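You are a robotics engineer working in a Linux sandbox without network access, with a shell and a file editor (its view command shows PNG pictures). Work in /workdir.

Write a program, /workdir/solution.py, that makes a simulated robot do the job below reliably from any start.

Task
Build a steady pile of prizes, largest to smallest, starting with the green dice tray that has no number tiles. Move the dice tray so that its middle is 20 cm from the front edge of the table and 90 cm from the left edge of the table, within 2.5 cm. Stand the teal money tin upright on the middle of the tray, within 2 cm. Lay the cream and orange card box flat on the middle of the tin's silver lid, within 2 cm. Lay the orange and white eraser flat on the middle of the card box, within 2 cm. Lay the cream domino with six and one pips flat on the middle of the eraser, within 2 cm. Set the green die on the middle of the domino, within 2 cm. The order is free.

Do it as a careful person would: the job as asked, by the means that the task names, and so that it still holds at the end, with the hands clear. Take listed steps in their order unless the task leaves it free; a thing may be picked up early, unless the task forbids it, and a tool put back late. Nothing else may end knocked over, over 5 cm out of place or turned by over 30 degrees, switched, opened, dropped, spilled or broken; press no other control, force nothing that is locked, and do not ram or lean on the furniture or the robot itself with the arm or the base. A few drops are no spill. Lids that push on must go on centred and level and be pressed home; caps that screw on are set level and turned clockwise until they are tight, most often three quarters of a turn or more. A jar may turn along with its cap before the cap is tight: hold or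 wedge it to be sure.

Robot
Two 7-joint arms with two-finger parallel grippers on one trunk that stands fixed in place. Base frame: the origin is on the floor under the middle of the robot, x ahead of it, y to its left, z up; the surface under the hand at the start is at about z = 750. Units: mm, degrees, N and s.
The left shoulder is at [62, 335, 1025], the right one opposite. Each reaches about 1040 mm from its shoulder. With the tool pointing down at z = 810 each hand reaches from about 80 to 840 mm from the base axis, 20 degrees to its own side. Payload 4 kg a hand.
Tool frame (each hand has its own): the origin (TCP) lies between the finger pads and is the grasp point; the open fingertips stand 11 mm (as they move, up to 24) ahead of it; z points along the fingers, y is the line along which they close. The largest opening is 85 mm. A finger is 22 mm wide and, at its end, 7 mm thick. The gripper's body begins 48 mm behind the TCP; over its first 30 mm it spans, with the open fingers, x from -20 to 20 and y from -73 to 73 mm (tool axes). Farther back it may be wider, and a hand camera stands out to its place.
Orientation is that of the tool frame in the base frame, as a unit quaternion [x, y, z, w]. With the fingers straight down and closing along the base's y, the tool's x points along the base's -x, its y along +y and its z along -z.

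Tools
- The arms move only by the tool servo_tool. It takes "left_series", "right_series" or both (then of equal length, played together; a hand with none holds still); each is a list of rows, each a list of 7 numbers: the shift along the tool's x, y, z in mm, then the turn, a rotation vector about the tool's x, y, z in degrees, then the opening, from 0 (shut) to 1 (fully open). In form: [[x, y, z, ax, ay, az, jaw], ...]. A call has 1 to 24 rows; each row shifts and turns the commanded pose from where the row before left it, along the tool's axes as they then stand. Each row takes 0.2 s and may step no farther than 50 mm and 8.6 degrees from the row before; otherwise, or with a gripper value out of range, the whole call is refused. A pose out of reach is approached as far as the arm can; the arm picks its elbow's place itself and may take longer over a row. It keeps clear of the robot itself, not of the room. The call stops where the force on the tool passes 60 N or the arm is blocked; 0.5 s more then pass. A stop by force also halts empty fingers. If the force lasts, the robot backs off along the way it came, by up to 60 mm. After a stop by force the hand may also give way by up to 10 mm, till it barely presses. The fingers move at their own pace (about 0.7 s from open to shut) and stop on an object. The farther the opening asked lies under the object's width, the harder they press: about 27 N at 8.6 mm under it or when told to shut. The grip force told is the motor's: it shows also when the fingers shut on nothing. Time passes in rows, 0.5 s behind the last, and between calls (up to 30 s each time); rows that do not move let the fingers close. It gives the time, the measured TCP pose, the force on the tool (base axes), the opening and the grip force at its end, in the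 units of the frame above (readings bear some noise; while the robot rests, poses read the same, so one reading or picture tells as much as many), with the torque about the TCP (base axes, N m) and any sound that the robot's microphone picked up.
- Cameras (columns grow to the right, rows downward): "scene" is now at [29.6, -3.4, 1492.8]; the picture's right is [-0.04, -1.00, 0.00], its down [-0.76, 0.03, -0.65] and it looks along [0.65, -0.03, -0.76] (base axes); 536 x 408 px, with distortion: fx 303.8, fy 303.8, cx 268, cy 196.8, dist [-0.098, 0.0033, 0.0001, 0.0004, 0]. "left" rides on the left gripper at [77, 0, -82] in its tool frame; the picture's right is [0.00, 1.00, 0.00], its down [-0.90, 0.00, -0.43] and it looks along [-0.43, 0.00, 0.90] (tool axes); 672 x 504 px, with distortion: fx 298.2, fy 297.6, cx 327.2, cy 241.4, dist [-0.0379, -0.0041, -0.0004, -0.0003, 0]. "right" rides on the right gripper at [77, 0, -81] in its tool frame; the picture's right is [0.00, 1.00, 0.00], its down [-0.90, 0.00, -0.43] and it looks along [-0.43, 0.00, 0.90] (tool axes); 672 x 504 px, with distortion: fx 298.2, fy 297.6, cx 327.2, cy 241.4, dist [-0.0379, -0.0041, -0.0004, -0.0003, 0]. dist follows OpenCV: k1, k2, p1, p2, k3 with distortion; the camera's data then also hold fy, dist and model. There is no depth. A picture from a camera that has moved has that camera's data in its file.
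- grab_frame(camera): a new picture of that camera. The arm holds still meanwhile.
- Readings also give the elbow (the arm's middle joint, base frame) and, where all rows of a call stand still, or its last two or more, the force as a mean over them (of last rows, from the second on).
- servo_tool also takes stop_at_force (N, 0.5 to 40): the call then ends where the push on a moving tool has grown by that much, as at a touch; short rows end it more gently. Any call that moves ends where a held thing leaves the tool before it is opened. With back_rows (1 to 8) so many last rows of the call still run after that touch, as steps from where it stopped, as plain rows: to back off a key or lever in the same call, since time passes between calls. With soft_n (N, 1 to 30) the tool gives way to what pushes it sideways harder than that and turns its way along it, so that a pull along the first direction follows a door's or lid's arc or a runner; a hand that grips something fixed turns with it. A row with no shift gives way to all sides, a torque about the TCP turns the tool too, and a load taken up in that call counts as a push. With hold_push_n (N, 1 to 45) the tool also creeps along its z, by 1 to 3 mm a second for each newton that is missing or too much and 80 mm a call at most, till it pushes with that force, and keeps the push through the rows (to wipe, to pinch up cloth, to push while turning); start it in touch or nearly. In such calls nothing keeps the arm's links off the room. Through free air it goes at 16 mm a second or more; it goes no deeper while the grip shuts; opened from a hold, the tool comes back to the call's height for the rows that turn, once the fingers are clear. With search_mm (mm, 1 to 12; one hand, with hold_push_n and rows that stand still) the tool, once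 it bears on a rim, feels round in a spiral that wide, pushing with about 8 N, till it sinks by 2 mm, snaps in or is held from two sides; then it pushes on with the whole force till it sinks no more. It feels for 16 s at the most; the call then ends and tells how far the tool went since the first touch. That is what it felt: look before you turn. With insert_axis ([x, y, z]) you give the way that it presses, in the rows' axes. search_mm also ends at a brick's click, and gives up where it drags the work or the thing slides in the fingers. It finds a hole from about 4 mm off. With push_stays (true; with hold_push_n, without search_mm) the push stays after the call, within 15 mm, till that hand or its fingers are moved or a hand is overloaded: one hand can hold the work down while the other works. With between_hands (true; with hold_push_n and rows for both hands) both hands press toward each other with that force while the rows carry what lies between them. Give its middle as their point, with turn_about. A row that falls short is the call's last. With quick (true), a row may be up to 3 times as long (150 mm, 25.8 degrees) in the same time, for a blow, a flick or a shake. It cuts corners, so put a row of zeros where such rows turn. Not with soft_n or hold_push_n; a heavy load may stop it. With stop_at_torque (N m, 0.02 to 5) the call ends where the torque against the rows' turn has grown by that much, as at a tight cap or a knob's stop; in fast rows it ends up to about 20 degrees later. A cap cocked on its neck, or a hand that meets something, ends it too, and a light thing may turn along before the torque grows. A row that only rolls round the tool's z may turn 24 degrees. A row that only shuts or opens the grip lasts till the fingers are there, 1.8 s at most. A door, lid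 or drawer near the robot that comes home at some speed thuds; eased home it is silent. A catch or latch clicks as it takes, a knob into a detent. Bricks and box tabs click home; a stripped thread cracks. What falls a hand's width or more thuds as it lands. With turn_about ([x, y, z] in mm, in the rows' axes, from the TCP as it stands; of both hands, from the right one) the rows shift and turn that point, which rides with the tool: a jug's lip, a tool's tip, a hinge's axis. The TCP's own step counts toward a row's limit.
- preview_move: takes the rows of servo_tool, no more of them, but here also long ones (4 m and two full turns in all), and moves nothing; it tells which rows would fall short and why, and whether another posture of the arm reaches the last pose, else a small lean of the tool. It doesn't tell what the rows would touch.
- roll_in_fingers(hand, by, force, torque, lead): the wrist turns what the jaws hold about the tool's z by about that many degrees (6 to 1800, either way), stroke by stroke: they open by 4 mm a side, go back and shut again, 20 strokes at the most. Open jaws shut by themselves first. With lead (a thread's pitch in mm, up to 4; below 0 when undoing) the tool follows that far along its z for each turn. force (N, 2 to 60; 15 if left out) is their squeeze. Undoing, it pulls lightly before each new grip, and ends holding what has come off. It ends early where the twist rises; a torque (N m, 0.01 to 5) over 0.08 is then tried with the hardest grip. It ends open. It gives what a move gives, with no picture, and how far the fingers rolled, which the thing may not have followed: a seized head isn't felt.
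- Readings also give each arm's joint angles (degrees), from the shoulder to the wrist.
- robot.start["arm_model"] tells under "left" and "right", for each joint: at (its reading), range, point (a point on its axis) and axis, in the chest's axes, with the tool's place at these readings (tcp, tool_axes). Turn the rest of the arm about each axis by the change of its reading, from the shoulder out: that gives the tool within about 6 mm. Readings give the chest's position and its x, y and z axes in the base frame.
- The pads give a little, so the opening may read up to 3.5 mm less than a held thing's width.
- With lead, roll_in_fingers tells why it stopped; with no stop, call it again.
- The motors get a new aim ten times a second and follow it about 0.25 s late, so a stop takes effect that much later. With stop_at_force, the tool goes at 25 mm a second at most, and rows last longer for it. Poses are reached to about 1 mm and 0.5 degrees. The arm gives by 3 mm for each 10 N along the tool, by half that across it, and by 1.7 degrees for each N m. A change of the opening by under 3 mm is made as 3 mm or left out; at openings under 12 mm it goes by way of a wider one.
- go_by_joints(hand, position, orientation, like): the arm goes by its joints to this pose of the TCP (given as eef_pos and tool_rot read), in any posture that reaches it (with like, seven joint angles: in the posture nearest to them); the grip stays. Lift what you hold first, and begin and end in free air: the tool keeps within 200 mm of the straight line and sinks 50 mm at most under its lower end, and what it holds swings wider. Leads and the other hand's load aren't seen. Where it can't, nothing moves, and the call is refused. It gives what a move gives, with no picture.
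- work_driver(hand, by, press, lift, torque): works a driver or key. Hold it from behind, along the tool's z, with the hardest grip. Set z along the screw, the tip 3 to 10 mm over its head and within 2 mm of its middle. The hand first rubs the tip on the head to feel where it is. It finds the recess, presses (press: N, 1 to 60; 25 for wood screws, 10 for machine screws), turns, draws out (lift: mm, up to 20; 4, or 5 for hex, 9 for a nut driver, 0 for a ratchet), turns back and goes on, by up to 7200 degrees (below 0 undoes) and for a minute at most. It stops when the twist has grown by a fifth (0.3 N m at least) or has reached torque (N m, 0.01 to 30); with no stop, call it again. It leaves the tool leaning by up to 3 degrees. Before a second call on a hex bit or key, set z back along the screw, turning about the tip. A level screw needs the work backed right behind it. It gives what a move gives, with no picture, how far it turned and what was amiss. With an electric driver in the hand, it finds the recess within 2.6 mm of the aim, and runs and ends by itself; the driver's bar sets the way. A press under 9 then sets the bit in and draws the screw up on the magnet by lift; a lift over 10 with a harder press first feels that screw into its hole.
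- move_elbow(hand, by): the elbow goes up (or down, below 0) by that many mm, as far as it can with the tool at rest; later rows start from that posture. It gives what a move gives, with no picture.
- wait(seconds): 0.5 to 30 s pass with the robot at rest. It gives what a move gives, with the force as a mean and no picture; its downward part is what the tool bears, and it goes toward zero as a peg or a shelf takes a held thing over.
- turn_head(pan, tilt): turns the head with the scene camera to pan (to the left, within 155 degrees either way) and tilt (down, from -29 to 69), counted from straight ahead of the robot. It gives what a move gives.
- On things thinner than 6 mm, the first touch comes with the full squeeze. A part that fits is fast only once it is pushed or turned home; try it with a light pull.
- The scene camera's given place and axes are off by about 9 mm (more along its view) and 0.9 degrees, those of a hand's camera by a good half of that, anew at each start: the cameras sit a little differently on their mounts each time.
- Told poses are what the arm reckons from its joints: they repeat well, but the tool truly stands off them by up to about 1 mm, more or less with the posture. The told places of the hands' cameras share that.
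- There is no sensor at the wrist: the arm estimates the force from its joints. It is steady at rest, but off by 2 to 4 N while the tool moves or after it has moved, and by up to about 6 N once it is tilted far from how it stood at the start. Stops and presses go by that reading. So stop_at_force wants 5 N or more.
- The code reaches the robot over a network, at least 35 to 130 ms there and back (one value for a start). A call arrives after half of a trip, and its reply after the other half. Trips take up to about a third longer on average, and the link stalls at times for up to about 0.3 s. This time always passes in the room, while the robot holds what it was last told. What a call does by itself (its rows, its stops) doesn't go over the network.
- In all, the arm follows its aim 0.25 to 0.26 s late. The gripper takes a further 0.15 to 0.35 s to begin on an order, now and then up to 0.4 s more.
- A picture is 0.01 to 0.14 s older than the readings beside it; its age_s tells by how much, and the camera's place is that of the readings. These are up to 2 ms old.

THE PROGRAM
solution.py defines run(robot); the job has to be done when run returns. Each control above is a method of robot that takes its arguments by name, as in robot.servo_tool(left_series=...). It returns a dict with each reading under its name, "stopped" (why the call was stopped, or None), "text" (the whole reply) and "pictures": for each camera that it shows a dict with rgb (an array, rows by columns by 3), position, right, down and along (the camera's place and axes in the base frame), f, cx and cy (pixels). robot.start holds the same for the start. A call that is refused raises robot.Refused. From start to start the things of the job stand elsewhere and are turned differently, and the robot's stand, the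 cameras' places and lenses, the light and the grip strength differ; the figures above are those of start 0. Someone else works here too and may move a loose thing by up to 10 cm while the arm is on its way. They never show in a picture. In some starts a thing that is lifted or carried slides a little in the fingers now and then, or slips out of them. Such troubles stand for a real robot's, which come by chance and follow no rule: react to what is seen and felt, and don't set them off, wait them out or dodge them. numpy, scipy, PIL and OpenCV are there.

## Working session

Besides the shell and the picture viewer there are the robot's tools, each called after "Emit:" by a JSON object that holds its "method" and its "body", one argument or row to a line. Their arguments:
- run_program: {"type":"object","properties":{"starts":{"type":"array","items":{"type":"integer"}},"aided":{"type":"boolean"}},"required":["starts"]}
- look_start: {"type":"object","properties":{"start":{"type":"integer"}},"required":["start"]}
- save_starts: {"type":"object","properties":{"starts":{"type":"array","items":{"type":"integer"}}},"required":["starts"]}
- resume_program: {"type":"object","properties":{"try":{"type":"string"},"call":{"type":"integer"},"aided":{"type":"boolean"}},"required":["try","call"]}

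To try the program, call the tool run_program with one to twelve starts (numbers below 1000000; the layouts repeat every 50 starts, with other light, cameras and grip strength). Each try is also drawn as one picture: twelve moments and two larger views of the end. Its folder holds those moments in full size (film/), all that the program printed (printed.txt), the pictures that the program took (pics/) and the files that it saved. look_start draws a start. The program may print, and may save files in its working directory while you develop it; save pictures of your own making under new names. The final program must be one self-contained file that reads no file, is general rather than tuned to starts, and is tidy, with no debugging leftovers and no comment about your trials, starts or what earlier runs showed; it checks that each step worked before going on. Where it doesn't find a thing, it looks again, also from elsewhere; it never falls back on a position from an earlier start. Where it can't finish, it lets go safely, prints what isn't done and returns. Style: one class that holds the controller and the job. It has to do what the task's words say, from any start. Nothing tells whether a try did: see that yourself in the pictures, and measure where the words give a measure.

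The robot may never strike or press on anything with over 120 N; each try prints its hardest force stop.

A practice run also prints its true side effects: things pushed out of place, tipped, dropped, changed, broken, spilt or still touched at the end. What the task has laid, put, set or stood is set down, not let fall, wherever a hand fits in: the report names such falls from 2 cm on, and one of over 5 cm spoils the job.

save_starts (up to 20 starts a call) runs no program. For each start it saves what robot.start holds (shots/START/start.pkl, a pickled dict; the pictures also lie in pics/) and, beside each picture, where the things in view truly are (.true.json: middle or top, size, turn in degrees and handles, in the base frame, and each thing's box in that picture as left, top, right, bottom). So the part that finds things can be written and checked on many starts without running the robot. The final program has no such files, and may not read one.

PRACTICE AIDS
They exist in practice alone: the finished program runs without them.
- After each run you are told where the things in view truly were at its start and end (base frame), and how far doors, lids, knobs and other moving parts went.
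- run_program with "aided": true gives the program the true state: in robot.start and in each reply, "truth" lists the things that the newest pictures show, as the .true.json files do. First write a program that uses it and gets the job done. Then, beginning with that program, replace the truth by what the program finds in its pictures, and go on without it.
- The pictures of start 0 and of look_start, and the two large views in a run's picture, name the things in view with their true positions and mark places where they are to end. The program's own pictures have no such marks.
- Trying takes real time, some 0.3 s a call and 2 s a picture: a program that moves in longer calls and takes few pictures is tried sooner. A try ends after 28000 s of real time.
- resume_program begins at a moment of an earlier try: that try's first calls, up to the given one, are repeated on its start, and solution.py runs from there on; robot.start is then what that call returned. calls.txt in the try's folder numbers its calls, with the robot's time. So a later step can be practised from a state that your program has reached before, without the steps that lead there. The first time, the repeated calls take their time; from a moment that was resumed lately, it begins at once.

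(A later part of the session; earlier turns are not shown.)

```bash
cd /workdir; ls; ls dev; cat mk.sh mkd.sh; sed -n 1,330p dev/main.py
```

```text
cal.py
chk.py
col.py
dev
fing.py
fm.py
hm.py
lg.sh
mk.sh
mkd.sh
mont.py
mounts.pkl
o0.txt
o1.txt
pics
runs
shots
slips.py
solution.py
start0
t1.py
t10.py
t11.py
t12.py
t13.py
t14.py
t15.py
t16.py
t17.py
t18.py
t19.py
t2.py
t20.py
t21.py
t22.py
t23.py
t24.py
t25.py
t26.py
t3.py
t4.py
t5.py
t6.py
t7.py
t8.py
t9.py
tab.py
tops.py
v
aided.py
base.py
data.py
drop.py
exp1.py
exp2.py
m0.py
main.py
main_v1.py
main_v2.py
main_v3.py
main_v4.py
off.py
quiet.py
sol_prev.py
vis0.py
wrap.py
cat dev/main.py dev/wrap.py > solution.py
cat dev/main.py dev/wrap.py dev/drop.py > solution.py; echo "WHO=$1; RANGE=$2" >> solution.py
"""Piles up the prizes: dice tray, money tin, card box, eraser, domino and green die.

The hand cameras survey the table, which gives their own mounting errors, the table's edges
and a height map of all that stands on it. Each prize is then found by matching a drawing of
its top face, taken with a grasp that keeps clear of its neighbours, set down by touch and
checked from above. Units are mm, degrees and N; places are in the base frame.
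"""
import itertools
from types import SimpleNamespace

import cv2
import numpy as np
from scipy import fft
from scipy.optimize import least_squares
from scipy.spatial.transform import Rotation, Slerp

# The job and the table.
TABLE_Z = 750.0
FROM_FRONT, FROM_LEFT = 200.0, 900.0
EDGE_ROUNDING = 4.0     # seen from above, the padded edge ends this far inside the true one
ATTEMPTS = 12           # for each prize
LENIENT = 1.6           # widens a prize's tolerance once setting it again would be a bother

# The robot.
SIDE = {"left": 1, "right": -1}
SHOULDER = np.array([62.0, 335.0, 1025.0])
WRIST_TO_TCP = 309.0
EASY_REACH = 695.0      # from shoulder to wrist
CAMERA = np.array([77.0, 0.0, -82.0])
# The parts behind the fingers as boxes in tool axes, each as its spans in x, y and z.
HAND_PARTS = (((-20, 20), (-66, 66), (-100, -78)), ((-38, 38), (-38, 38), (-150, -102)),
              ((-55, -30), (-20, 20), (-124, -83)), ((66, 103), (-20, 20), (-120, -82)),
              ((38, 86), (-46, 46), (-168, -143)))
FULL_GAP = 85.0
TRAVEL_Z = (1000.0, 1060.0)     # an empty hand crosses the table this high: at least, and past tall things
HOVER = 60.0            # over a grasp
CARRY_CLEARANCE = 18.0
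FLAT = 30               # prizes lower than this may be taken at a slant and slid by their top
CRAMPED = 25            # from this risk of a grasp on, the prize is first freed
EASY_TILT = 40          # at the pile; a prize that needs much more is first brought nearer
# Poses of the left hand as x, y, z, yaw and tilt; the right hand's are their mirror images.
PARK = (400, 480, 1100, 0, 10)
SURVEY = ((450, 700, 1090, 30, 15), (330, 400, 1090, 10, 10), (700, 470, 1060, 25, 35),
          (720, 130, 1060, -25, 35), (540, 270, 1090, 0, 20), (380, 120, 1080, -35, 10))
SURVEY_SHIFTS = ((0, 0, 0), (-70, 60, 20), (30, -70, 0))

# The height map.
MAP_MIDDLE, MAP_HALF, MAP_CELL = np.array([700.0, 0.0]), (240, 440), 2.5
MAP_LEVELS = (0, 5, 10, 15, 21, 28, 36, 46, 60, 80, 100, 130, 170, 220, 280)

LEATHER, FELT, WOOD, SILVER = (95, 50, 48), (42, 100, 62), (205, 155, 90), (150, 145, 135)
CREAM, ORANGE, RUST, INK = (235, 237, 225), (250, 145, 60), (190, 110, 70), (45, 55, 50)

# The prizes from the bottom up, each in its own axes.
#   size      along x, y and z
#   deck      height and colour of the surface that bears the next prize
#   face      the top face as patches (x, y, size x, size y, colour); None is left out of matching
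#   inner     size of the part of the face that is also matched without the outline
#   side      colour of the side walls, where they are matched too
#   symmetry  the turn after which the face looks the same
#   grain     mm a pixel for searching
#   sure      least match score that counts as found
#   grips     (x, y, yaw of the tool, width, height of the fingertips over the prize's foot)
#   squeeze   how far under its width the fingers are sent
#   within    how far off its place it may lie before it is set again
PRIZES = (
    dict(name="dice tray", size=(190, 240, 38), deck=(6, FELT),
         face=[(0, 0, 190, 240, WOOD)], well=(174, 224),
         inner=(190, 240), side=(150, 105, 60), symmetry=180, grain=4.0, sure=0.68, redness=(-2, 0.3),
         grips=[(0, 115, 0, 8, 9), (0, -115, 0, 8, 9), (90, 0, 90, 8, 9), (-90, 0, 90, 8, 9)],
         squeeze=8, within=12),
    dict(name="money tin", size=(75, 105, 90), deck=(90, SILVER),
         face=[(0, 0, 75, 105, SILVER), (0, 0, 3.5, 30, INK)],
         inner=(20, 50), side=(40, 130, 135), symmetry=180, grain=2.5, sure=0.48, redness=(-0.2, 0.25),
         grips=[(0, 0, 90, 75, 42)],
         squeeze=17, within=9),
    dict(name="card box", size=(92, 68, 20), deck=(20, CREAM),
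         face=[(-52, 0, 12, 60, CREAM), (0, 0, 92, 68, CREAM), (33, 0, 17, 68, RUST),
               (-33.5, 0, 5, 68, RUST), (-23, 0, 3, 44, (160, 170, 165)), (-41, 0, 3, 14, INK),
               (3, 0, 10, 10, (210, 160, 130))]
         + [(3 + 13 * np.cos(a), 13 * np.sin(a), 4.5, 4.5, INK) for a in np.radians(range(0, 360, 30))],
         inner=(86, 62), side=(150, 145, 135), symmetry=360, grain=2.5, sure=0.58, redness=(-0.2, 0.25),
         grips=[(0, 0, 0, 68, 2), (12, 0, 0, 68, 2), (-12, 0, 0, 68, 2)],
         squeeze=4.5, within=8),
    dict(name="eraser", size=(22, 62, 12), deck=(12, CREAM),
         face=[(0, 0, 22, 62, CREAM), (0, 10, 22, 37, ORANGE), (0, 11, 4, 28, (200, 105, 50))],
         inner=(18, 58), side=(170, 140, 110), symmetry=360, grain=2.0, sure=0.66, redness=(0.15, 2),
         grips=[(0, 0, 0, 62, 2), (0, 0, 90, 22, 2), (0, 10, 90, 22, 2), (0, -10, 90, 22, 2)],
         squeeze=10, within=7),
    dict(name="domino", size=(24, 48, 8), deck=(8, CREAM),
         face=[(0, 0, 24, 48, CREAM), (0, 0, 20, 1, (130, 130, 120)), (0, -12, 3.2, 3.2, INK)]
         + [(x, y, 3.2, 3.2, INK) for x in (-5.7, 0, 5.7) for y in (6.3, 17.7)],
         inner=(20, 44), side=(170, 170, 160), symmetry=360, grain=1.5, sure=0.52, redness=(-0.2, 0.25),
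         grips=[(0, 0, 0, 48, 2), (0, 0, 90, 24, 2), (0, 8, 90, 24, 2), (0, -8, 90, 24, 2)],
         squeeze=10, within=5),
    dict(name="green die", size=(16, 16, 16), deck=(16, CREAM),
         face=[(0, 0, 16, 16, (60, 125, 72)), (0, 0, 12, 12, (105, 162, 112))]
         + [(x, y, 3.2, 3.2, (170, 210, 172)) for x in (-4, 4) for y in (-4, 4)],
         inner=None, side=(50, 100, 58), symmetry=90, grain=1.5, sure=0.45, redness=(-2, -0.1),
         grips=[(0, 0, 0, 16, 2), (0, 0, 90, 16, 2)],
         squeeze=10, within=5),
)


class PileBuilder:
    """The controller and the job. A pose is (position, axes); a place is [x, y, foot z, yaw]."""

    def __init__(self, robot):
        self.robot = robot
        self.state = dict(robot.start)
        self.gap = {hand: min(FULL_GAP, self.state[f"{hand}_finger_gap"]) for hand in SIDE}
        self.parked = set()
        self.mounts = {}
        self.survey_views = []
        self.heights = np.full([2 * n + 1 for n in MAP_HALF], TABLE_Z + MAP_LEVELS[-1], np.float32)
        self.goal = None
        self.prizes = [SimpleNamespace(**{'well': None, **spec}, place=None, laid=False, attempts=0, failed_grasps=[])
                       for spec in PRIZES]
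        self.pile = []

    # ---------------------------------------------------------------- geometry

    @staticmethod
    def wrap(angle, period=360.0):
        return (angle + period / 2) % period - period / 2

    @staticmethod
    def turn(yaw):
        return Rotation.from_euler("z", yaw, degrees=True).as_matrix()

    @staticmethod
    def tool_axes(yaw, tilt):
        """Fingers down with the camera on the far side, tipped forward by tilt, then turned by yaw."""
        return Rotation.from_euler("ZY", [yaw, -tilt], degrees=True).as_matrix() @ np.diag([1.0, -1.0, -1.0])

    @staticmethod
    def fingertip(gap):
        """How far the fingertips stand ahead of the TCP; they swing on links as they close."""
        link = 57.15
        return 11 + np.sqrt(link ** 2 - (gap / 2 - 5.5) ** 2) - np.sqrt(link ** 2 - (FULL_GAP / 2 - 5.5) ** 2)

    @staticmethod
    def wrist_from_shoulder(hand, pose):
        return pose[0] - WRIST_TO_TCP * pose[1][:, 2] - SHOULDER * [1, SIDE[hand], 1]

    def overreach(self, hand, pose):
        distance = np.linalg.norm(self.wrist_from_shoulder(hand, pose))
        return max(0.0, distance - EASY_REACH, 330 - distance)

    @staticmethod
    def raised(pose, by):
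        return pose[0] + [0, 0, by], pose[1]

    def finger_sections(self, gap):
        """Cuts through one finger and its links: tool z, half the size in x, inner y, outer y."""
        tip, pad = self.fingertip(gap), gap / 2
        return np.array([(tip, 11, pad, pad + 7), (tip - 33, 11, pad, pad + 8), (tip - 42, 14, pad, pad + 22),
                         (tip - 58, 20, max(pad - 8, 0), pad + 31), (-78, 20, 0, 66)])

    def hand_points(self, gap):
        """Points all over the fingers and the hand, in tool axes."""
        cuts = self.finger_sections(gap)
        cuts = np.vstack([np.linspace(a, b, 6, endpoint=False) for a, b in zip(cuts, cuts[1:])])
        points = [(x * half, side * y, z) for z, half, inner, outer in cuts for x in (-1, -0.5, 0, 0.5, 1)
                  for y in np.linspace(inner, outer, 3) for side in (-1, 1)]
        for part in HAND_PARTS:
            points += itertools.product(*(np.linspace(a, b, (b - a) // 20 + 2) for a, b in part))
        return np.array(points)

    def body_points(self, hand, pose, hand_points):
        """The hand's points at this pose, and points under the wrist and the forearm."""
        position, axes = pose
        wrist = position - WRIST_TO_TCP * axes[:, 2]
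        to_elbow = [0, 0, 150] - self.wrist_from_shoulder(hand, pose)
        spine = np.vstack([np.linspace(position - 170 * axes[:, 2], wrist, 7),
                           wrist + np.outer(range(25, 226, 25), to_elbow / np.linalg.norm(to_elbow))])
        radii = np.interp(np.linalg.norm(spine - wrist, axis=1), [0, 70], [64, 44])
        rays = np.array([ray for ray in itertools.product((-1, 0, 1), (-1, 0, 1), (-1, 0)) if any(ray)])
        arm = spine[:, None] + radii[:, None, None] * rays / np.linalg.norm(rays, axis=1, keepdims=True)
        return np.vstack([position + hand_points @ axes.T, arm.reshape(-1, 3)])

    def foot_points(self, prize, place):
        xs, ys = (np.linspace(-size / 2, size / 2, size // 10 + 2) for size in prize.size[:2])
        return place[:3] + np.array(list(itertools.product(xs, ys, [0]))) @ self.turn(place[3]).T

    # ---------------------------------------------------------------- motion

    def pose(self, hand):
        return (np.array(self.state[f"{hand}_eef_pos"], float),
                Rotation.from_quat(self.state[f"{hand}_tool_rot"]).as_matrix())

    def command(self, control, **arguments):
        """Runs one control and keeps its readings. Returns why it was stopped, or None."""
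        try:
            reply = control(**arguments)
        except self.robot.Refused as refusal:
            return f"refused: {refusal}"
        self.state.update(reply)
        return reply["stopped"]

    def series(self, hand, poses):
        """The servo rows that lead from the present pose through the given ones."""
        chain = [self.pose(hand), *poses]
        rows = [[*(axes.T @ (goal - start)), *Rotation.from_matrix(axes.T @ goal_axes).as_rotvec(degrees=True),
                 self.gap[hand] / FULL_GAP] for (start, axes), (goal, goal_axes) in zip(chain, chain[1:])]
        return {f"{hand}_series": np.array(rows).tolist()}

    def glide(self, hand, *poses, step=35.0):
        """Moves through the poses, easing in and out. Tells whether the hand got to the last one."""
        chain = [self.pose(hand), *poses]
        points = np.array([position for position, _ in chain])
        turns = Rotation.from_matrix([axes for _, axes in chain])
        effort = np.maximum(np.linalg.norm(np.diff(points, axis=0), axis=1) / step,
                            np.degrees((turns[:-1].inv() * turns[1:]).magnitude()) / 7)
        marks = np.r_[0, np.cumsum(effort + 1e-6)]
        calls = int(np.ceil(1.5 * marks[-1] / 24))
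        rows = int(np.ceil(1.5 * marks[-1] / calls))
        share = np.arange(1, rows + 1) / rows
        for call in range(calls):
            at = (call + share ** 2 * (3 - 2 * share)) / calls * marks[-1]
            leg = zip(np.column_stack([np.interp(at, marks, column) for column in points.T]),
                      Slerp(marks, turns)(at).as_matrix())
            if self.command(self.robot.servo_tool, **self.series(hand, leg)):
                return False
        return np.linalg.norm(self.pose(hand)[0] - points[-1]) < 5

    def feel(self, hand, pose, step, force):
        """Creeps to the pose until the hand touches something. Returns why it was stopped, or None."""
        start = self.pose(hand)[0]
        rows = int(np.clip(np.ceil(np.linalg.norm(pose[0] - start) / step), 1, 24))
        leg = [(position, pose[1]) for position in np.linspace(start, pose[0], rows + 1)[1:]]
        return self.command(self.robot.servo_tool, **self.series(hand, leg), stop_at_force=force)

    def set_gap(self, hand, gap):
        self.gap[hand] = float(np.clip(gap, 0, FULL_GAP))
        self.command(self.robot.servo_tool, **{f"{hand}_series": [[0, 0, 0, 0, 0, 0, self.gap[hand] / FULL_GAP]]})

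    def can_follow(self, hand, poses):
        try:
            return f"{hand} hand would fall short" not in self.robot.preview_move(**self.series(hand, poses))
        except self.robot.Refused:
            return False

    def backed_off(self, hand, pose, z):
        """The pose drawn back along the fingers up to z, kept within easy reach."""
        position, axes = pose
        back = -axes[:, 2] + [0, 0, 0.2]
        position = position + back * max(0.0, z - position[2]) / back[2]
        wrist = self.wrist_from_shoulder(hand, (position, axes))
        distance = np.linalg.norm(wrist)
        return position + wrist * [1, 1, 0] * (np.clip(distance, 380, EASY_REACH + 10) / distance - 1), axes

    def way_up(self, hand, pose, z, heights):
        """The pose, raised until the open hand can back off from it to z untouched, and the pose there."""
        points = self.hand_points(FULL_GAP)
        while True:
            above = self.backed_off(hand, pose, z)
            swept = [self.body_points(hand, (spot, pose[1]), points) for spot in np.linspace(pose[0], above[0], 10)]
            if pose[0][2] >= z or self.sunk(heights, np.vstack(swept)).max() < -15:
                return pose, above
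            pose = self.raised(pose, 10)

    def travel(self, hand, pose):
        """Takes the empty hand up, opens it, and takes it across and down to the pose or as low as is clear."""
        self.parked.discard(hand)
        heights = cv2.dilate(self.obstacles(), np.ones((9, 9), np.uint8))
        lane = cv2.line(np.zeros_like(heights), *self.cells(np.array([self.pose(hand)[0], pose[0]]))[:, ::-1].tolist(),
                        1, int(400 / MAP_CELL))
        z = np.clip((heights * lane).max() + 75, *TRAVEL_Z)
        if self.pose(hand)[0][2] < z - 10:
            self.glide(hand, *self.way_up(hand, self.pose(hand), z, heights), step=45)
        if self.gap[hand] < FULL_GAP:
            self.set_gap(hand, FULL_GAP)
        pose, above = self.way_up(hand, pose, z, heights)
        if not (self.swing(hand, above) or self.glide(hand, above)):
            return False
        return np.allclose(above[0], pose[0]) or self.glide(hand, pose, step=45)

    def swing(self, hand, pose):
        """Goes to the pose by the joints, in a posture that leaves each of them room. Tells whether it did."""
        position, axes = pose
        wrist = self.wrist_from_shoulder(hand, pose)
        bearing = np.degrees(np.arctan2(wrist[1], wrist[0]))
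        yaw = np.degrees(np.arctan2(axes[0, 1], -axes[1, 1]))
        tilt = np.degrees(np.arcsin(axes[2, 0]))
        mirror = -SIDE[hand]
        posture = np.array([mirror * bearing - 22, 35, -28, 80, 12, 70 - tilt, mirror * self.wrap(yaw - bearing) - 8])
        return not self.command(self.robot.go_by_joints, hand=hand, position=position.tolist(),
                                orientation=Rotation.from_matrix(axes).as_quat().tolist(), like=posture.tolist())

    def station(self, hand, x, y, z, yaw, tilt):
        return np.array([x, y * SIDE[hand], z], float), self.tool_axes(yaw * SIDE[hand], tilt)

    def park(self, hand):
        if hand not in self.parked and self.travel(hand, self.station(hand, *PARK)):
            self.parked.add(hand)

    def make_room_for(self, hand):
        self.park("left" if hand == "right" else "right")

    # ---------------------------------------------------------------- pictures

    def photo(self, hand):
        self.command(self.robot.wait, seconds=0.5)
        picture = self.robot.grab_frame(camera=hand)["pictures"][hand]
        lens = np.array([[picture["f"], 0, picture["cx"]],
                         [0, picture.get("fy", picture["f"]), picture["cy"]], [0, 0, 1]])
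        told_axes = np.column_stack([picture["right"], picture["down"], picture["along"]])
        view = SimpleNamespace(
            rgb=cv2.undistort(picture["rgb"], lens, np.array(picture.get("dist", [0] * 5), float)), lens=lens,
            told=(np.array(picture["position"], float), Rotation.from_matrix(told_axes).as_matrix()),
            tool=self.pose(hand), gap=min(FULL_GAP, self.state[f"{hand}_finger_gap"]))
        self.aim(view, self.mounts.get(hand, np.zeros(6)))
        self.mask_fingers(view, 3 if hand in self.mounts else 30)
        return view

    @staticmethod
    def aim(view, mount):
        """Places the view's camera: as told, then shifted and turned by the error of its mount."""
        view.origin = view.told[0] + view.told[1] @ mount[:3]
        view.axes = view.told[1] @ Rotation.from_rotvec(mount[3:], degrees=True).as_matrix()

    @staticmethod
    def project(view, points):
        seen = (points - view.origin) @ view.axes @ view.lens.T
        return seen[..., :2] / np.maximum(seen[..., 2:], 3.0)

    @staticmethod
    def unproject(view, pixels, z):
        rays = np.column_stack([pixels, np.ones(len(pixels))]) @ np.linalg.inv(view.lens).T @ view.axes.T
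```

```bash
cd /workdir; sed -n 330,700p dev/main.py
```

```text
        rays = np.column_stack([pixels, np.ones(len(pixels))]) @ np.linalg.inv(view.lens).T @ view.axes.T
        return view.origin + rays * (z - view.origin[2]) / rays[:, 2:]

    def mask_fingers(self, view, margin):
        """Marks the pixels that the hand itself leaves clear."""
        cuts = self.finger_sections(view.gap)
        parts = [[(x * half, side * y, z) for z, half, *span in pair for x in (-1, 1) for y in span]
                 for pair in zip(cuts, cuts[1:]) for side in (-1, 1)]
        parts.append(list(itertools.product((-20, 20), (-40, 40), (-52, -78))))
        view.clear = np.zeros(view.rgb.shape[:2], np.uint8)
        view.clear[2:-2, 2:-2] = 255
        for part in parts:
            self.hide(view, view.tool[0] + np.array(part) @ view.tool[1].T, margin)

    def hide(self, view, corners, margin):
        """Leaves the pixels of a convex body out of all matching."""
        outline = cv2.convexHull(self.project(view, corners).astype(np.int32))
        cv2.fillConvexPoly(view.clear, outline, 0)
        cv2.polylines(view.clear, [outline], True, 0, 2 * margin)

    @staticmethod
    def plan_view(view, image, middle, half, cell, z, yaw=0.0):
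        """The image as seen from straight above on the plane at z: rows run along x, columns along y."""
        cos, sin = np.cos(np.radians(yaw)), np.sin(np.radians(yaw))
        row, column = cell * np.array([cos, sin, 0]), cell * np.array([-sin, cos, 0])
        corner = np.array([middle[0], middle[1], z]) - half[0] * row - half[1] * column
        warp = view.lens @ view.axes.T @ np.column_stack([column, row, corner - view.origin])
        return cv2.warpPerspective(image, warp, (2 * half[1] + 1, 2 * half[0] + 1),
                                   flags=cv2.INTER_LINEAR | cv2.WARP_INVERSE_MAP)

    @staticmethod
    def shades(rgb):
        """Brightness, redness and blueness on a log scale, where a change of light only shifts them."""
        level = np.log(rgb.astype(np.float32) + 20)
        return np.dstack([level.mean(axis=2) - 4.7, level[..., 0] - level[..., 1], level[..., 2] - level[..., 1]])

    def calibrate(self, views):
        """Finds the camera's mount error that makes the table top look the same from all views."""
        half, cell, patch = (275, 550), 2.0, 16
        mount = np.zeros(6)
        for reach in (12, 5):
            maps = []
            for view in views:
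                self.aim(view, mount)
                shades = self.shades(self.plan_view(view, cv2.GaussianBlur(view.rgb, (0, 0), 0.7),
                                                    MAP_MIDDLE, half, cell, TABLE_Z))
                shades = shades[..., :2] * np.float32([1, 2])
                texture = cv2.GaussianBlur(shades, (0, 0), 1) - cv2.GaussianBlur(shades, (0, 0), 5)
                clear = self.plan_view(view, view.clear, MAP_MIDDLE, half, cell, TABLE_Z)
                whole = cv2.erode(clear, np.ones((2 * patch + 9, 2 * patch + 9), np.uint8), borderValue=0) > 250
                maps.append((view, np.clip(texture, -0.1, 0.1), whole))
            pairs = []
            for (one, texture, whole), (other, other_texture, other_whole) in itertools.combinations(maps, 2):
                cells = np.argwhere((whole & other_whole)[2 * patch:-2 * patch:patch, 2 * patch:-2 * patch:patch])
                links = [self.track(texture, other_texture, spot, patch, reach) for spot in (cells + 2) * patch]
                links = np.array([link for link in links if link is not None]).reshape(-1, 2, 2)
                points = np.dstack([MAP_MIDDLE + (links - half) * cell, np.full((len(links), 2), TABLE_Z)])
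                pairs.append((one, self.project(one, points[:, 0]), other, self.project(other, points[:, 1])))
            for scale in (4, 1):
                mount = least_squares(self.misfit, mount, loss="cauchy", f_scale=scale, args=(views, pairs)).x
        agreeing = np.abs(self.misfit(mount, views, pairs)) < 1.5
        return mount if agreeing.sum() > 200 else None

    @staticmethod
    def track(image, other, spot, patch, reach):
        """A spot of one image and the spot of the other that looks like it, or None."""
        def around(source, radius):
            return source[spot[0] - radius:spot[0] + radius + 1, spot[1] - radius:spot[1] + radius + 1]

        scores = cv2.matchTemplate(around(other, patch + reach), around(image, patch), cv2.TM_CCOEFF_NORMED)
        i, j = np.unravel_index(scores.argmax(), scores.shape)
        if scores[i, j] < 0.5 or min(i, j) == 0 or max(i, j) == 2 * reach:
            return None
        fine = [0.5 * (a - c) / (a + c - 2 * b - 1e-6) for a, b, c in (scores[i - 1:i + 2, j], scores[i, j - 1:j + 2])]
        return spot, spot + [i - reach, j - reach] + fine

    def misfit(self, mount, views, pairs):
        for view in views:
            self.aim(view, mount)
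        gaps = [(self.unproject(one, pixels, TABLE_Z) - self.unproject(other, other_pixels, TABLE_Z))[:, :2].ravel()
                for one, pixels, other, other_pixels in pairs]
        return np.concatenate([*gaps, mount / [5, 5, 5, 0.5, 0.5, 0.5]])

    # ---------------------------------------------------------------- the table

    def survey(self, shift):
        """Photographs the whole table with both hands and brings the height map up to date."""
        self.survey_views = []
        for hand in ("right", "left"):
            self.make_room_for(hand)
            views = [self.photo(hand) for station in SURVEY
                     if self.travel(hand, self.station(hand, *np.add(station, [*shift, 0, 0])))]
            if hand not in self.mounts:
                mount = self.calibrate(views)
                if mount is None:
                    continue
                self.mounts[hand] = mount
            for view in views:
                self.aim(view, self.mounts[hand])
                self.mask_fingers(view, 4)
                self.carve(view)
            self.survey_views += views

    def find_edge(self, middle, half, yaws):
        """The straight edge where the leather begins, going along yaw: a point on it and that yaw, or None."""
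        cell, band, best = 2.0, 5, (0.5, None)
        redness = [np.where(view.clear > 0, self.shades(view.rgb)[..., 1], -9) + 9 for view in self.survey_views]
        for yaw in yaws:
            red = np.max([self.plan_view(view, image, middle, half, cell, TABLE_Z, yaw)
                          for view, image in zip(self.survey_views, redness)], axis=0) - 9
            seen = (red > -2).sum(axis=1)
            profile = np.clip((red - 0.1) / 0.15, 0, 1).sum(axis=1) / np.maximum(seen, 1)
            rise = np.convolve(profile, np.repeat([1 / band, -1 / band], band), "valid")
            rise *= seen[:len(rise)] > half[1] / 2
            if rise.max() > best[0]:
                inward = (rise.argmax() + band - 0.5 - half[0]) * cell - EDGE_ROUNDING
                best = rise.max(), (middle + self.turn(yaw)[:2, 0] * inward, yaw)
        return best[1]

    def find_goal(self):
        """The tray's place, measured from the table's front and left edges, or None."""
        front = self.find_edge(np.array([350.0, 0.0]), (150, 350), np.arange(-15, 15.1, 1))
        front = front and self.find_edge(front[0], (30, 400), front[1] + np.arange(-1, 1.1, 0.25))
        if front is None:
            return None
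        point, yaw = front
        inward, leftward = self.turn(yaw)[:2, :2].T
        left = self.find_edge(point + FROM_FRONT * inward + FROM_LEFT * leftward, (150, 90), [yaw - 90])
        if left is None:
            return None
        self.heights[(self.map_points() - point) @ inward < 20] = TABLE_Z
        return np.array([*(left[0] - FROM_LEFT * leftward), TABLE_Z, yaw])

    # ---------------------------------------------------------------- the height map

    @staticmethod
    def map_points():
        return MAP_MIDDLE + MAP_CELL * np.moveaxis(np.mgrid[-MAP_HALF[0]:MAP_HALF[0] + 1,
                                                            -MAP_HALF[1]:MAP_HALF[1] + 1], 0, 2)

    @staticmethod
    def cells(points):
        return np.round((points[:, :2] - MAP_MIDDLE) / MAP_CELL + MAP_HALF).astype(np.int32)

    def carve(self, view):
        """Lowers the height map wherever the view sees through to bare leather."""
        light, red, blue = np.moveaxis(self.shades(cv2.GaussianBlur(view.rgb, (0, 0), 1)), 2, 0)
        reddish = (red > 0.15) & (view.clear > 0)
        if reddish.mean() < 0.02:
            return
        coarse = np.clip(light[::4, ::4] * 80 + 150, 0, 255).astype(np.uint8)
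        around = (cv2.resize(cv2.medianBlur(coarse, 51), light.shape[::-1]) - 150.0) / 80
        bare = (reddish & (red > 0.5 * np.median(red[reddish])) & (light < around + 0.35)
                & (np.abs(blue - np.median(blue[reddish])) < 0.18))
        bare = cv2.morphologyEx(bare.astype(np.uint8) * 255, cv2.MORPH_OPEN, np.ones((7, 7), np.uint8))
        for z in TABLE_Z + np.array(MAP_LEVELS):
            if z < view.origin[2] - 80:
                free = self.plan_view(view, bare, MAP_MIDDLE, MAP_HALF, MAP_CELL, z) > 200
                self.heights[free & (self.heights > z)] = z

    def paint(self, heights, prize, place, z, grow):
        """Sets the map to z over the prize's footprint, widened by grow."""
        corners = (np.array(prize.size[:2]) / 2 + grow) * [(1, 1), (1, -1), (-1, -1), (-1, 1)]
        cells = self.cells(place[:2] + corners @ self.turn(place[3])[:2, :2].T)
        cv2.fillConvexPoly(heights, cells[:, ::-1].copy(), float(z))

    def obstacles(self, moving=None):
        """The height map with the prizes where last seen, but for the one that is to be moved."""
        heights = self.heights.copy()
        known = [prize for prize in self.prizes if prize.place is not None]
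        for prize in known:
            self.paint(heights, prize, prize.place, TABLE_Z, 5)
        for prize in known:
            if prize is not moving:
                shape = np.zeros_like(heights)
                self.paint(shape, prize, prize.place, prize.place[2] + prize.size[2], 0)
                self.paint(shape, prize, prize.place, prize.place[2] + prize.deck[0], -9)
                heights = np.maximum(heights, shape)
        return heights

    def sunk(self, heights, points):
        """How deep each point lies in the height map; below zero it is clear."""
        return heights[tuple(np.clip(self.cells(points), 0, np.array(heights.shape) - 1).T)] - points[:, 2]

    # ---------------------------------------------------------------- finding the prizes

    @staticmethod
    def drawing(prize, half):
        """The top face at four pixels a mm, as layers: colour, cover, well, outer window, inner window."""
        length, width = prize.size[:2]
        rim = np.clip(min(length, width) / 4, 5, 12)
        layers = np.zeros((8 * half + 1, 8 * half + 1, 7), np.float32)

        def patch(x, y, size_x, size_y):
            return layers[tuple(slice(round(4 * (half + at) - 2 * size), round(4 * (half + at) + 2 * size))
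                                for at, size in ((x, size_x), (y, size_y)))]

        for *box, colour in prize.face:
            patch(*box)[..., :4] = *colour, 1
        for layer, size in enumerate((prize.well, (length + 2 * rim, width + 2 * rim), prize.inner), start=4):
            if size:
                patch(0, 0, *size)[..., layer] = 1
        return layers

    @staticmethod
    def in_perspective(prize, layers, ground, nadir, distance):
        """Adds the walls, well floor and ground that a camera sees from a distance above the nadir pixel."""
        def sunken(image, depth):
            scale = distance / (distance + depth)
            return cv2.warpAffine(image, np.column_stack([scale * np.eye(2), (1 - scale) * nadir[::-1]]), image.shape)

        cover, well, outer, inner = np.moveaxis(layers[..., 3:], 2, 0)
        height = prize.size[2]
        whole = np.max([sunken(cover, depth) for depth in np.linspace(0, height, 6)], axis=0)
        rgb = layers[..., :3] + (whole - cover)[..., None] * prize.side + (1 - whole)[..., None] * ground
        rgb += (well * sunken(well, height - prize.deck[0]))[..., None] * (prize.deck[1] - rgb)
        return rgb, np.maximum(outer, sunken(outer, min(height, 16))), inner

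    def match(self, prize, view, middle, radius, level, cell, yaws, count=1):
        """The best (score, place) pairs for the prize resting on a level (height, colour) near middle."""
        z = level[0] + prize.size[2]
        distance = max(view.origin[2] - z, 50)
        reach = (np.broadcast_to(radius, 2) / cell).astype(int)
        half = int((np.hypot(*prize.size[:2]) / 2 + 22) / cell)
        nadir = half + (view.origin[:2] - middle[:2]) / cell
        drawing = self.drawing(prize, int((half + 1) * cell))
        drawing[..., :5] = cv2.GaussianBlur(drawing[..., :5], (0, 0), max(2.4, 2 * cell))
        blur = max(0.3, 0.4 * cell * view.lens[0, 0] / distance)
        gain = np.float32([0.6, 1, 1])
        picture = self.plan_view(view, cv2.GaussianBlur(view.rgb, (0, 0), blur), middle, reach + half, cell, z)
        clear = self.plan_view(view, view.clear, middle, reach + half, cell, z) > 250
        shape = [fft.next_fast_len(size, True) for size in clear.shape]

        def spectra(rgb, window):
            shades = np.moveaxis(self.shades(rgb) * gain, 2, 0)
            return fft.rfft2(np.array([window, *(shades * window), (shades ** 2).sum(axis=0) * window]), shape)

        def likeness(rgb, window, hue_weight):
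            enough = min(0.6 * window.sum(), 0.9 * (distance / cell) ** 2)
            return self.correlate(seen, spectra(rgb, window), shape, reach, hue_weight, enough)

        seen = spectra(picture, clear.astype(np.float32))
        inner_share = 0.75 if level[1] == CREAM else 0.5    # outlines hardly show on the pale prizes
        scores = []
        for yaw in yaws:
            warp = cv2.getRotationMatrix2D((0, 0), -yaw, 4 * cell)
            warp[:, 2] = len(drawing) // 2 - warp[:, :2] @ [half, half]
            turned = cv2.warpAffine(drawing, warp, (2 * half + 1, 2 * half + 1),
                                    flags=cv2.INTER_NEAREST | cv2.WARP_INVERSE_MAP)
            rgb, outer, inner = self.in_perspective(prize, turned, level[1], nadir, distance)
            score = likeness(rgb, outer, 2.0)
            scores.append(score + inner_share * (likeness(rgb, inner, 0.0) - score) if prize.inner else score)
        scores, found = np.array(scores) * self.right_hue(prize, picture, clear, cell)[half:-half, half:-half], []
        apart = int(0.6 * max(prize.size[:2]) / cell)
        for _ in range(count):
            k, i, j = np.unravel_index(scores.argmax(), scores.shape)
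            found.append((scores[k, i, j], np.array([*(middle[:2] + ([i, j] - reach) * cell), level[0], yaws[k]])))
            scores[:, max(0, i - apart):i + apart + 1, max(0, j - apart):j + apart + 1] = -1
        return found

    def right_hue(self, prize, picture, clear, cell):
        """Where in a plan view the middle of the prize's face could lie, going by its colour."""
        patch = (int(0.7 * min(prize.size[:2]) / cell) | 1,) * 2
        share = cv2.blur(clear.astype(np.float32), patch)
        redness = cv2.blur(self.shades(picture)[..., 1] * clear, patch) / np.maximum(share, 1e-3)
        return (share < 0.3) | ((prize.redness[0] < redness) & (redness < prize.redness[1]))

    @staticmethod
    def correlate(seen, drawn, shape, reach, hue_weight, enough):
        """Normalised correlation of two windowed images at all shifts, from their spectra.

        Faint contrast, a wrong mean hue and fewer than enough pixels in view each lower the score.
        """
        drawn = drawn.conj()
        products = np.concatenate([seen * drawn[0], seen[0] * drawn[1:], [(seen[1:4] * drawn[1:4]).sum(axis=0)]])
        sums = fft.irfft2(products, shape)[:, :2 * reach[0] + 1, :2 * reach[1] + 1]
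        area, seen_sum, drawn_sum = np.maximum(sums[0], 1), sums[1:4], sums[5:8]
        seen_spread = sums[4] - (seen_sum ** 2).sum(axis=0) / area
        drawn_spread = sums[8] - (drawn_sum ** 2).sum(axis=0) / area
        shared = sums[9] - (seen_sum * drawn_sum).sum(axis=0) / area
        seen_spread += 0.05 * drawn_spread + hue_weight * ((seen_sum - drawn_sum)[1:] ** 2).sum(axis=0) / area
        visible = np.clip(2 * area / enough - 1, 0, 1)
        return visible * shared / np.sqrt(np.maximum(seen_spread * drawn_spread, 1e-3))

    def levels(self):
        """Height and colour of each surface that a prize may rest on."""
        return [(TABLE_Z, LEATHER)] + [(prize.place[2] + prize.deck[0], prize.deck[1]) for prize in self.pile]

    def level_under(self, point):
        inside = [np.all(np.abs((point[:2] - prize.place[:2]) @ self.turn(prize.place[3])[:2, :2])
                         < np.array(prize.size[:2]) / 2 + 2) for prize in self.pile]
        return [level for level, bears in zip(self.levels(), [True, *inside]) if bears][-1]

    def spot(self, prize, view, near, radius, levels, sure):
        """The prize's exact place near a point of the view, or None if no match scores above sure."""
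        best = (sure, None)
        for level in levels:
            (_, place), = self.match(prize, view, near, radius, level, prize.grain, np.arange(0, prize.symmetry, 10))
            (score, place), = self.match(prize, view, place, 4 * prize.grain, level, prize.grain / 3,
                                         place[3] + np.arange(-8, 8.1, 1))
            if score > best[0] and (prize in self.pile or level == self.level_under(place)):
                best = score, place
        return best[1]

    def candidates(self, prize):
        """The likeliest places of the prize in the latest survey."""
        level = self.levels()[0]
        found = [hit for view in self.survey_views
                 for hit in self.match(prize, view, self.unproject(view, [view.lens[:2, 2] - [0, 40]], TABLE_Z)[0],
                                       (260, 340), level, prize.grain, np.arange(0, prize.symmetry, 15), count=2)]
        places = []
        for score, place in sorted(found, key=lambda hit: -hit[0]):
            if score > 0.6 * prize.sure and all(np.linalg.norm(place[:2] - other[:2]) > 60 for other in places):
                places.append(place)
        return places[:3]

    def inspect(self, point, heading=0.0):
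        """A close view of the point from as nearly above it as a hand can get, or None."""
        options = []
        for hand, tilt in itertools.product(SIDE, range(15, 61, 5)):
            bearing = np.degrees(np.arctan2(point[1] - SHOULDER[1] * SIDE[hand], point[0] - SHOULDER[0]))
            yaw = heading + (bearing if tilt > 20 else 0)
            axes = self.tool_axes(yaw, tilt)
            pose = point - 300 * self.tool_axes(yaw, tilt - 15)[:, 2] - axes @ CAMERA, axes
            cost = tilt + 3 * self.overreach(hand, pose) + 0.1 * abs(bearing) + 10 * (hand in self.parked)
            options.append((cost, hand, pose))
        _, hand, pose = min(options, key=lambda option: option[0])
        self.make_room_for(hand)
        if not self.travel(hand, self.raised(pose, max(0.0, TABLE_Z + 170 - pose[0][2]))):
            return None
        view = self.photo(hand)
        self.carve(view)
        return view

    def look_at(self, prize, guess, heading=0.0):
        """Looks for the prize around a guessed place and notes where it is. Tells whether it was there."""
        view = self.inspect(guess[:3] + [0, 0, prize.size[2]], heading)
        close = self.pile and np.linalg.norm(guess[:2] - self.goal[:2]) < 300
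        place = view and self.spot(prize, view, guess, 140, self.levels()[:None if close else 1], prize.sure)
        if place is None:
            return False
        prize.place = place
        if place[2] > TABLE_Z:
            self.follow_tray(view, prize)
        return True

    def follow_tray(self, view, prize):
        """Finds the tray under the pile and this prize. If it has shifted, so has the pile."""
        for load in [*self.pile[1:], prize]:
            foot = self.foot_points(load, load.place)
            self.hide(view, np.vstack([foot, foot + [0, 0, load.size[2]]]), 3)
        tray = self.pile[0]
        place = self.spot(tray, view, tray.place, 110, self.levels()[:1], tray.sure)
        if place is not None and np.linalg.norm(place[:2] - tray.place[:2]) > 7:
            shift = (place - tray.place) * [1, 1, 0, 0]
            for piled in self.pile:
                piled.place = piled.place + shift

    def locate(self, prize):
        """Finds the prize: where it was last seen, from several sides, or else anywhere on the table."""
        last = prize.place
        if last is not None and any(self.look_at(prize, last, heading) for heading in (0, 50, -50)):
            return True
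        prize.place = None
        for shift in SURVEY_SHIFTS:
            if last is not None or any(shift):
                self.survey(shift)
            if any(self.look_at(prize, guess) for guess in self.candidates(prize)):
                return True
        return False
```

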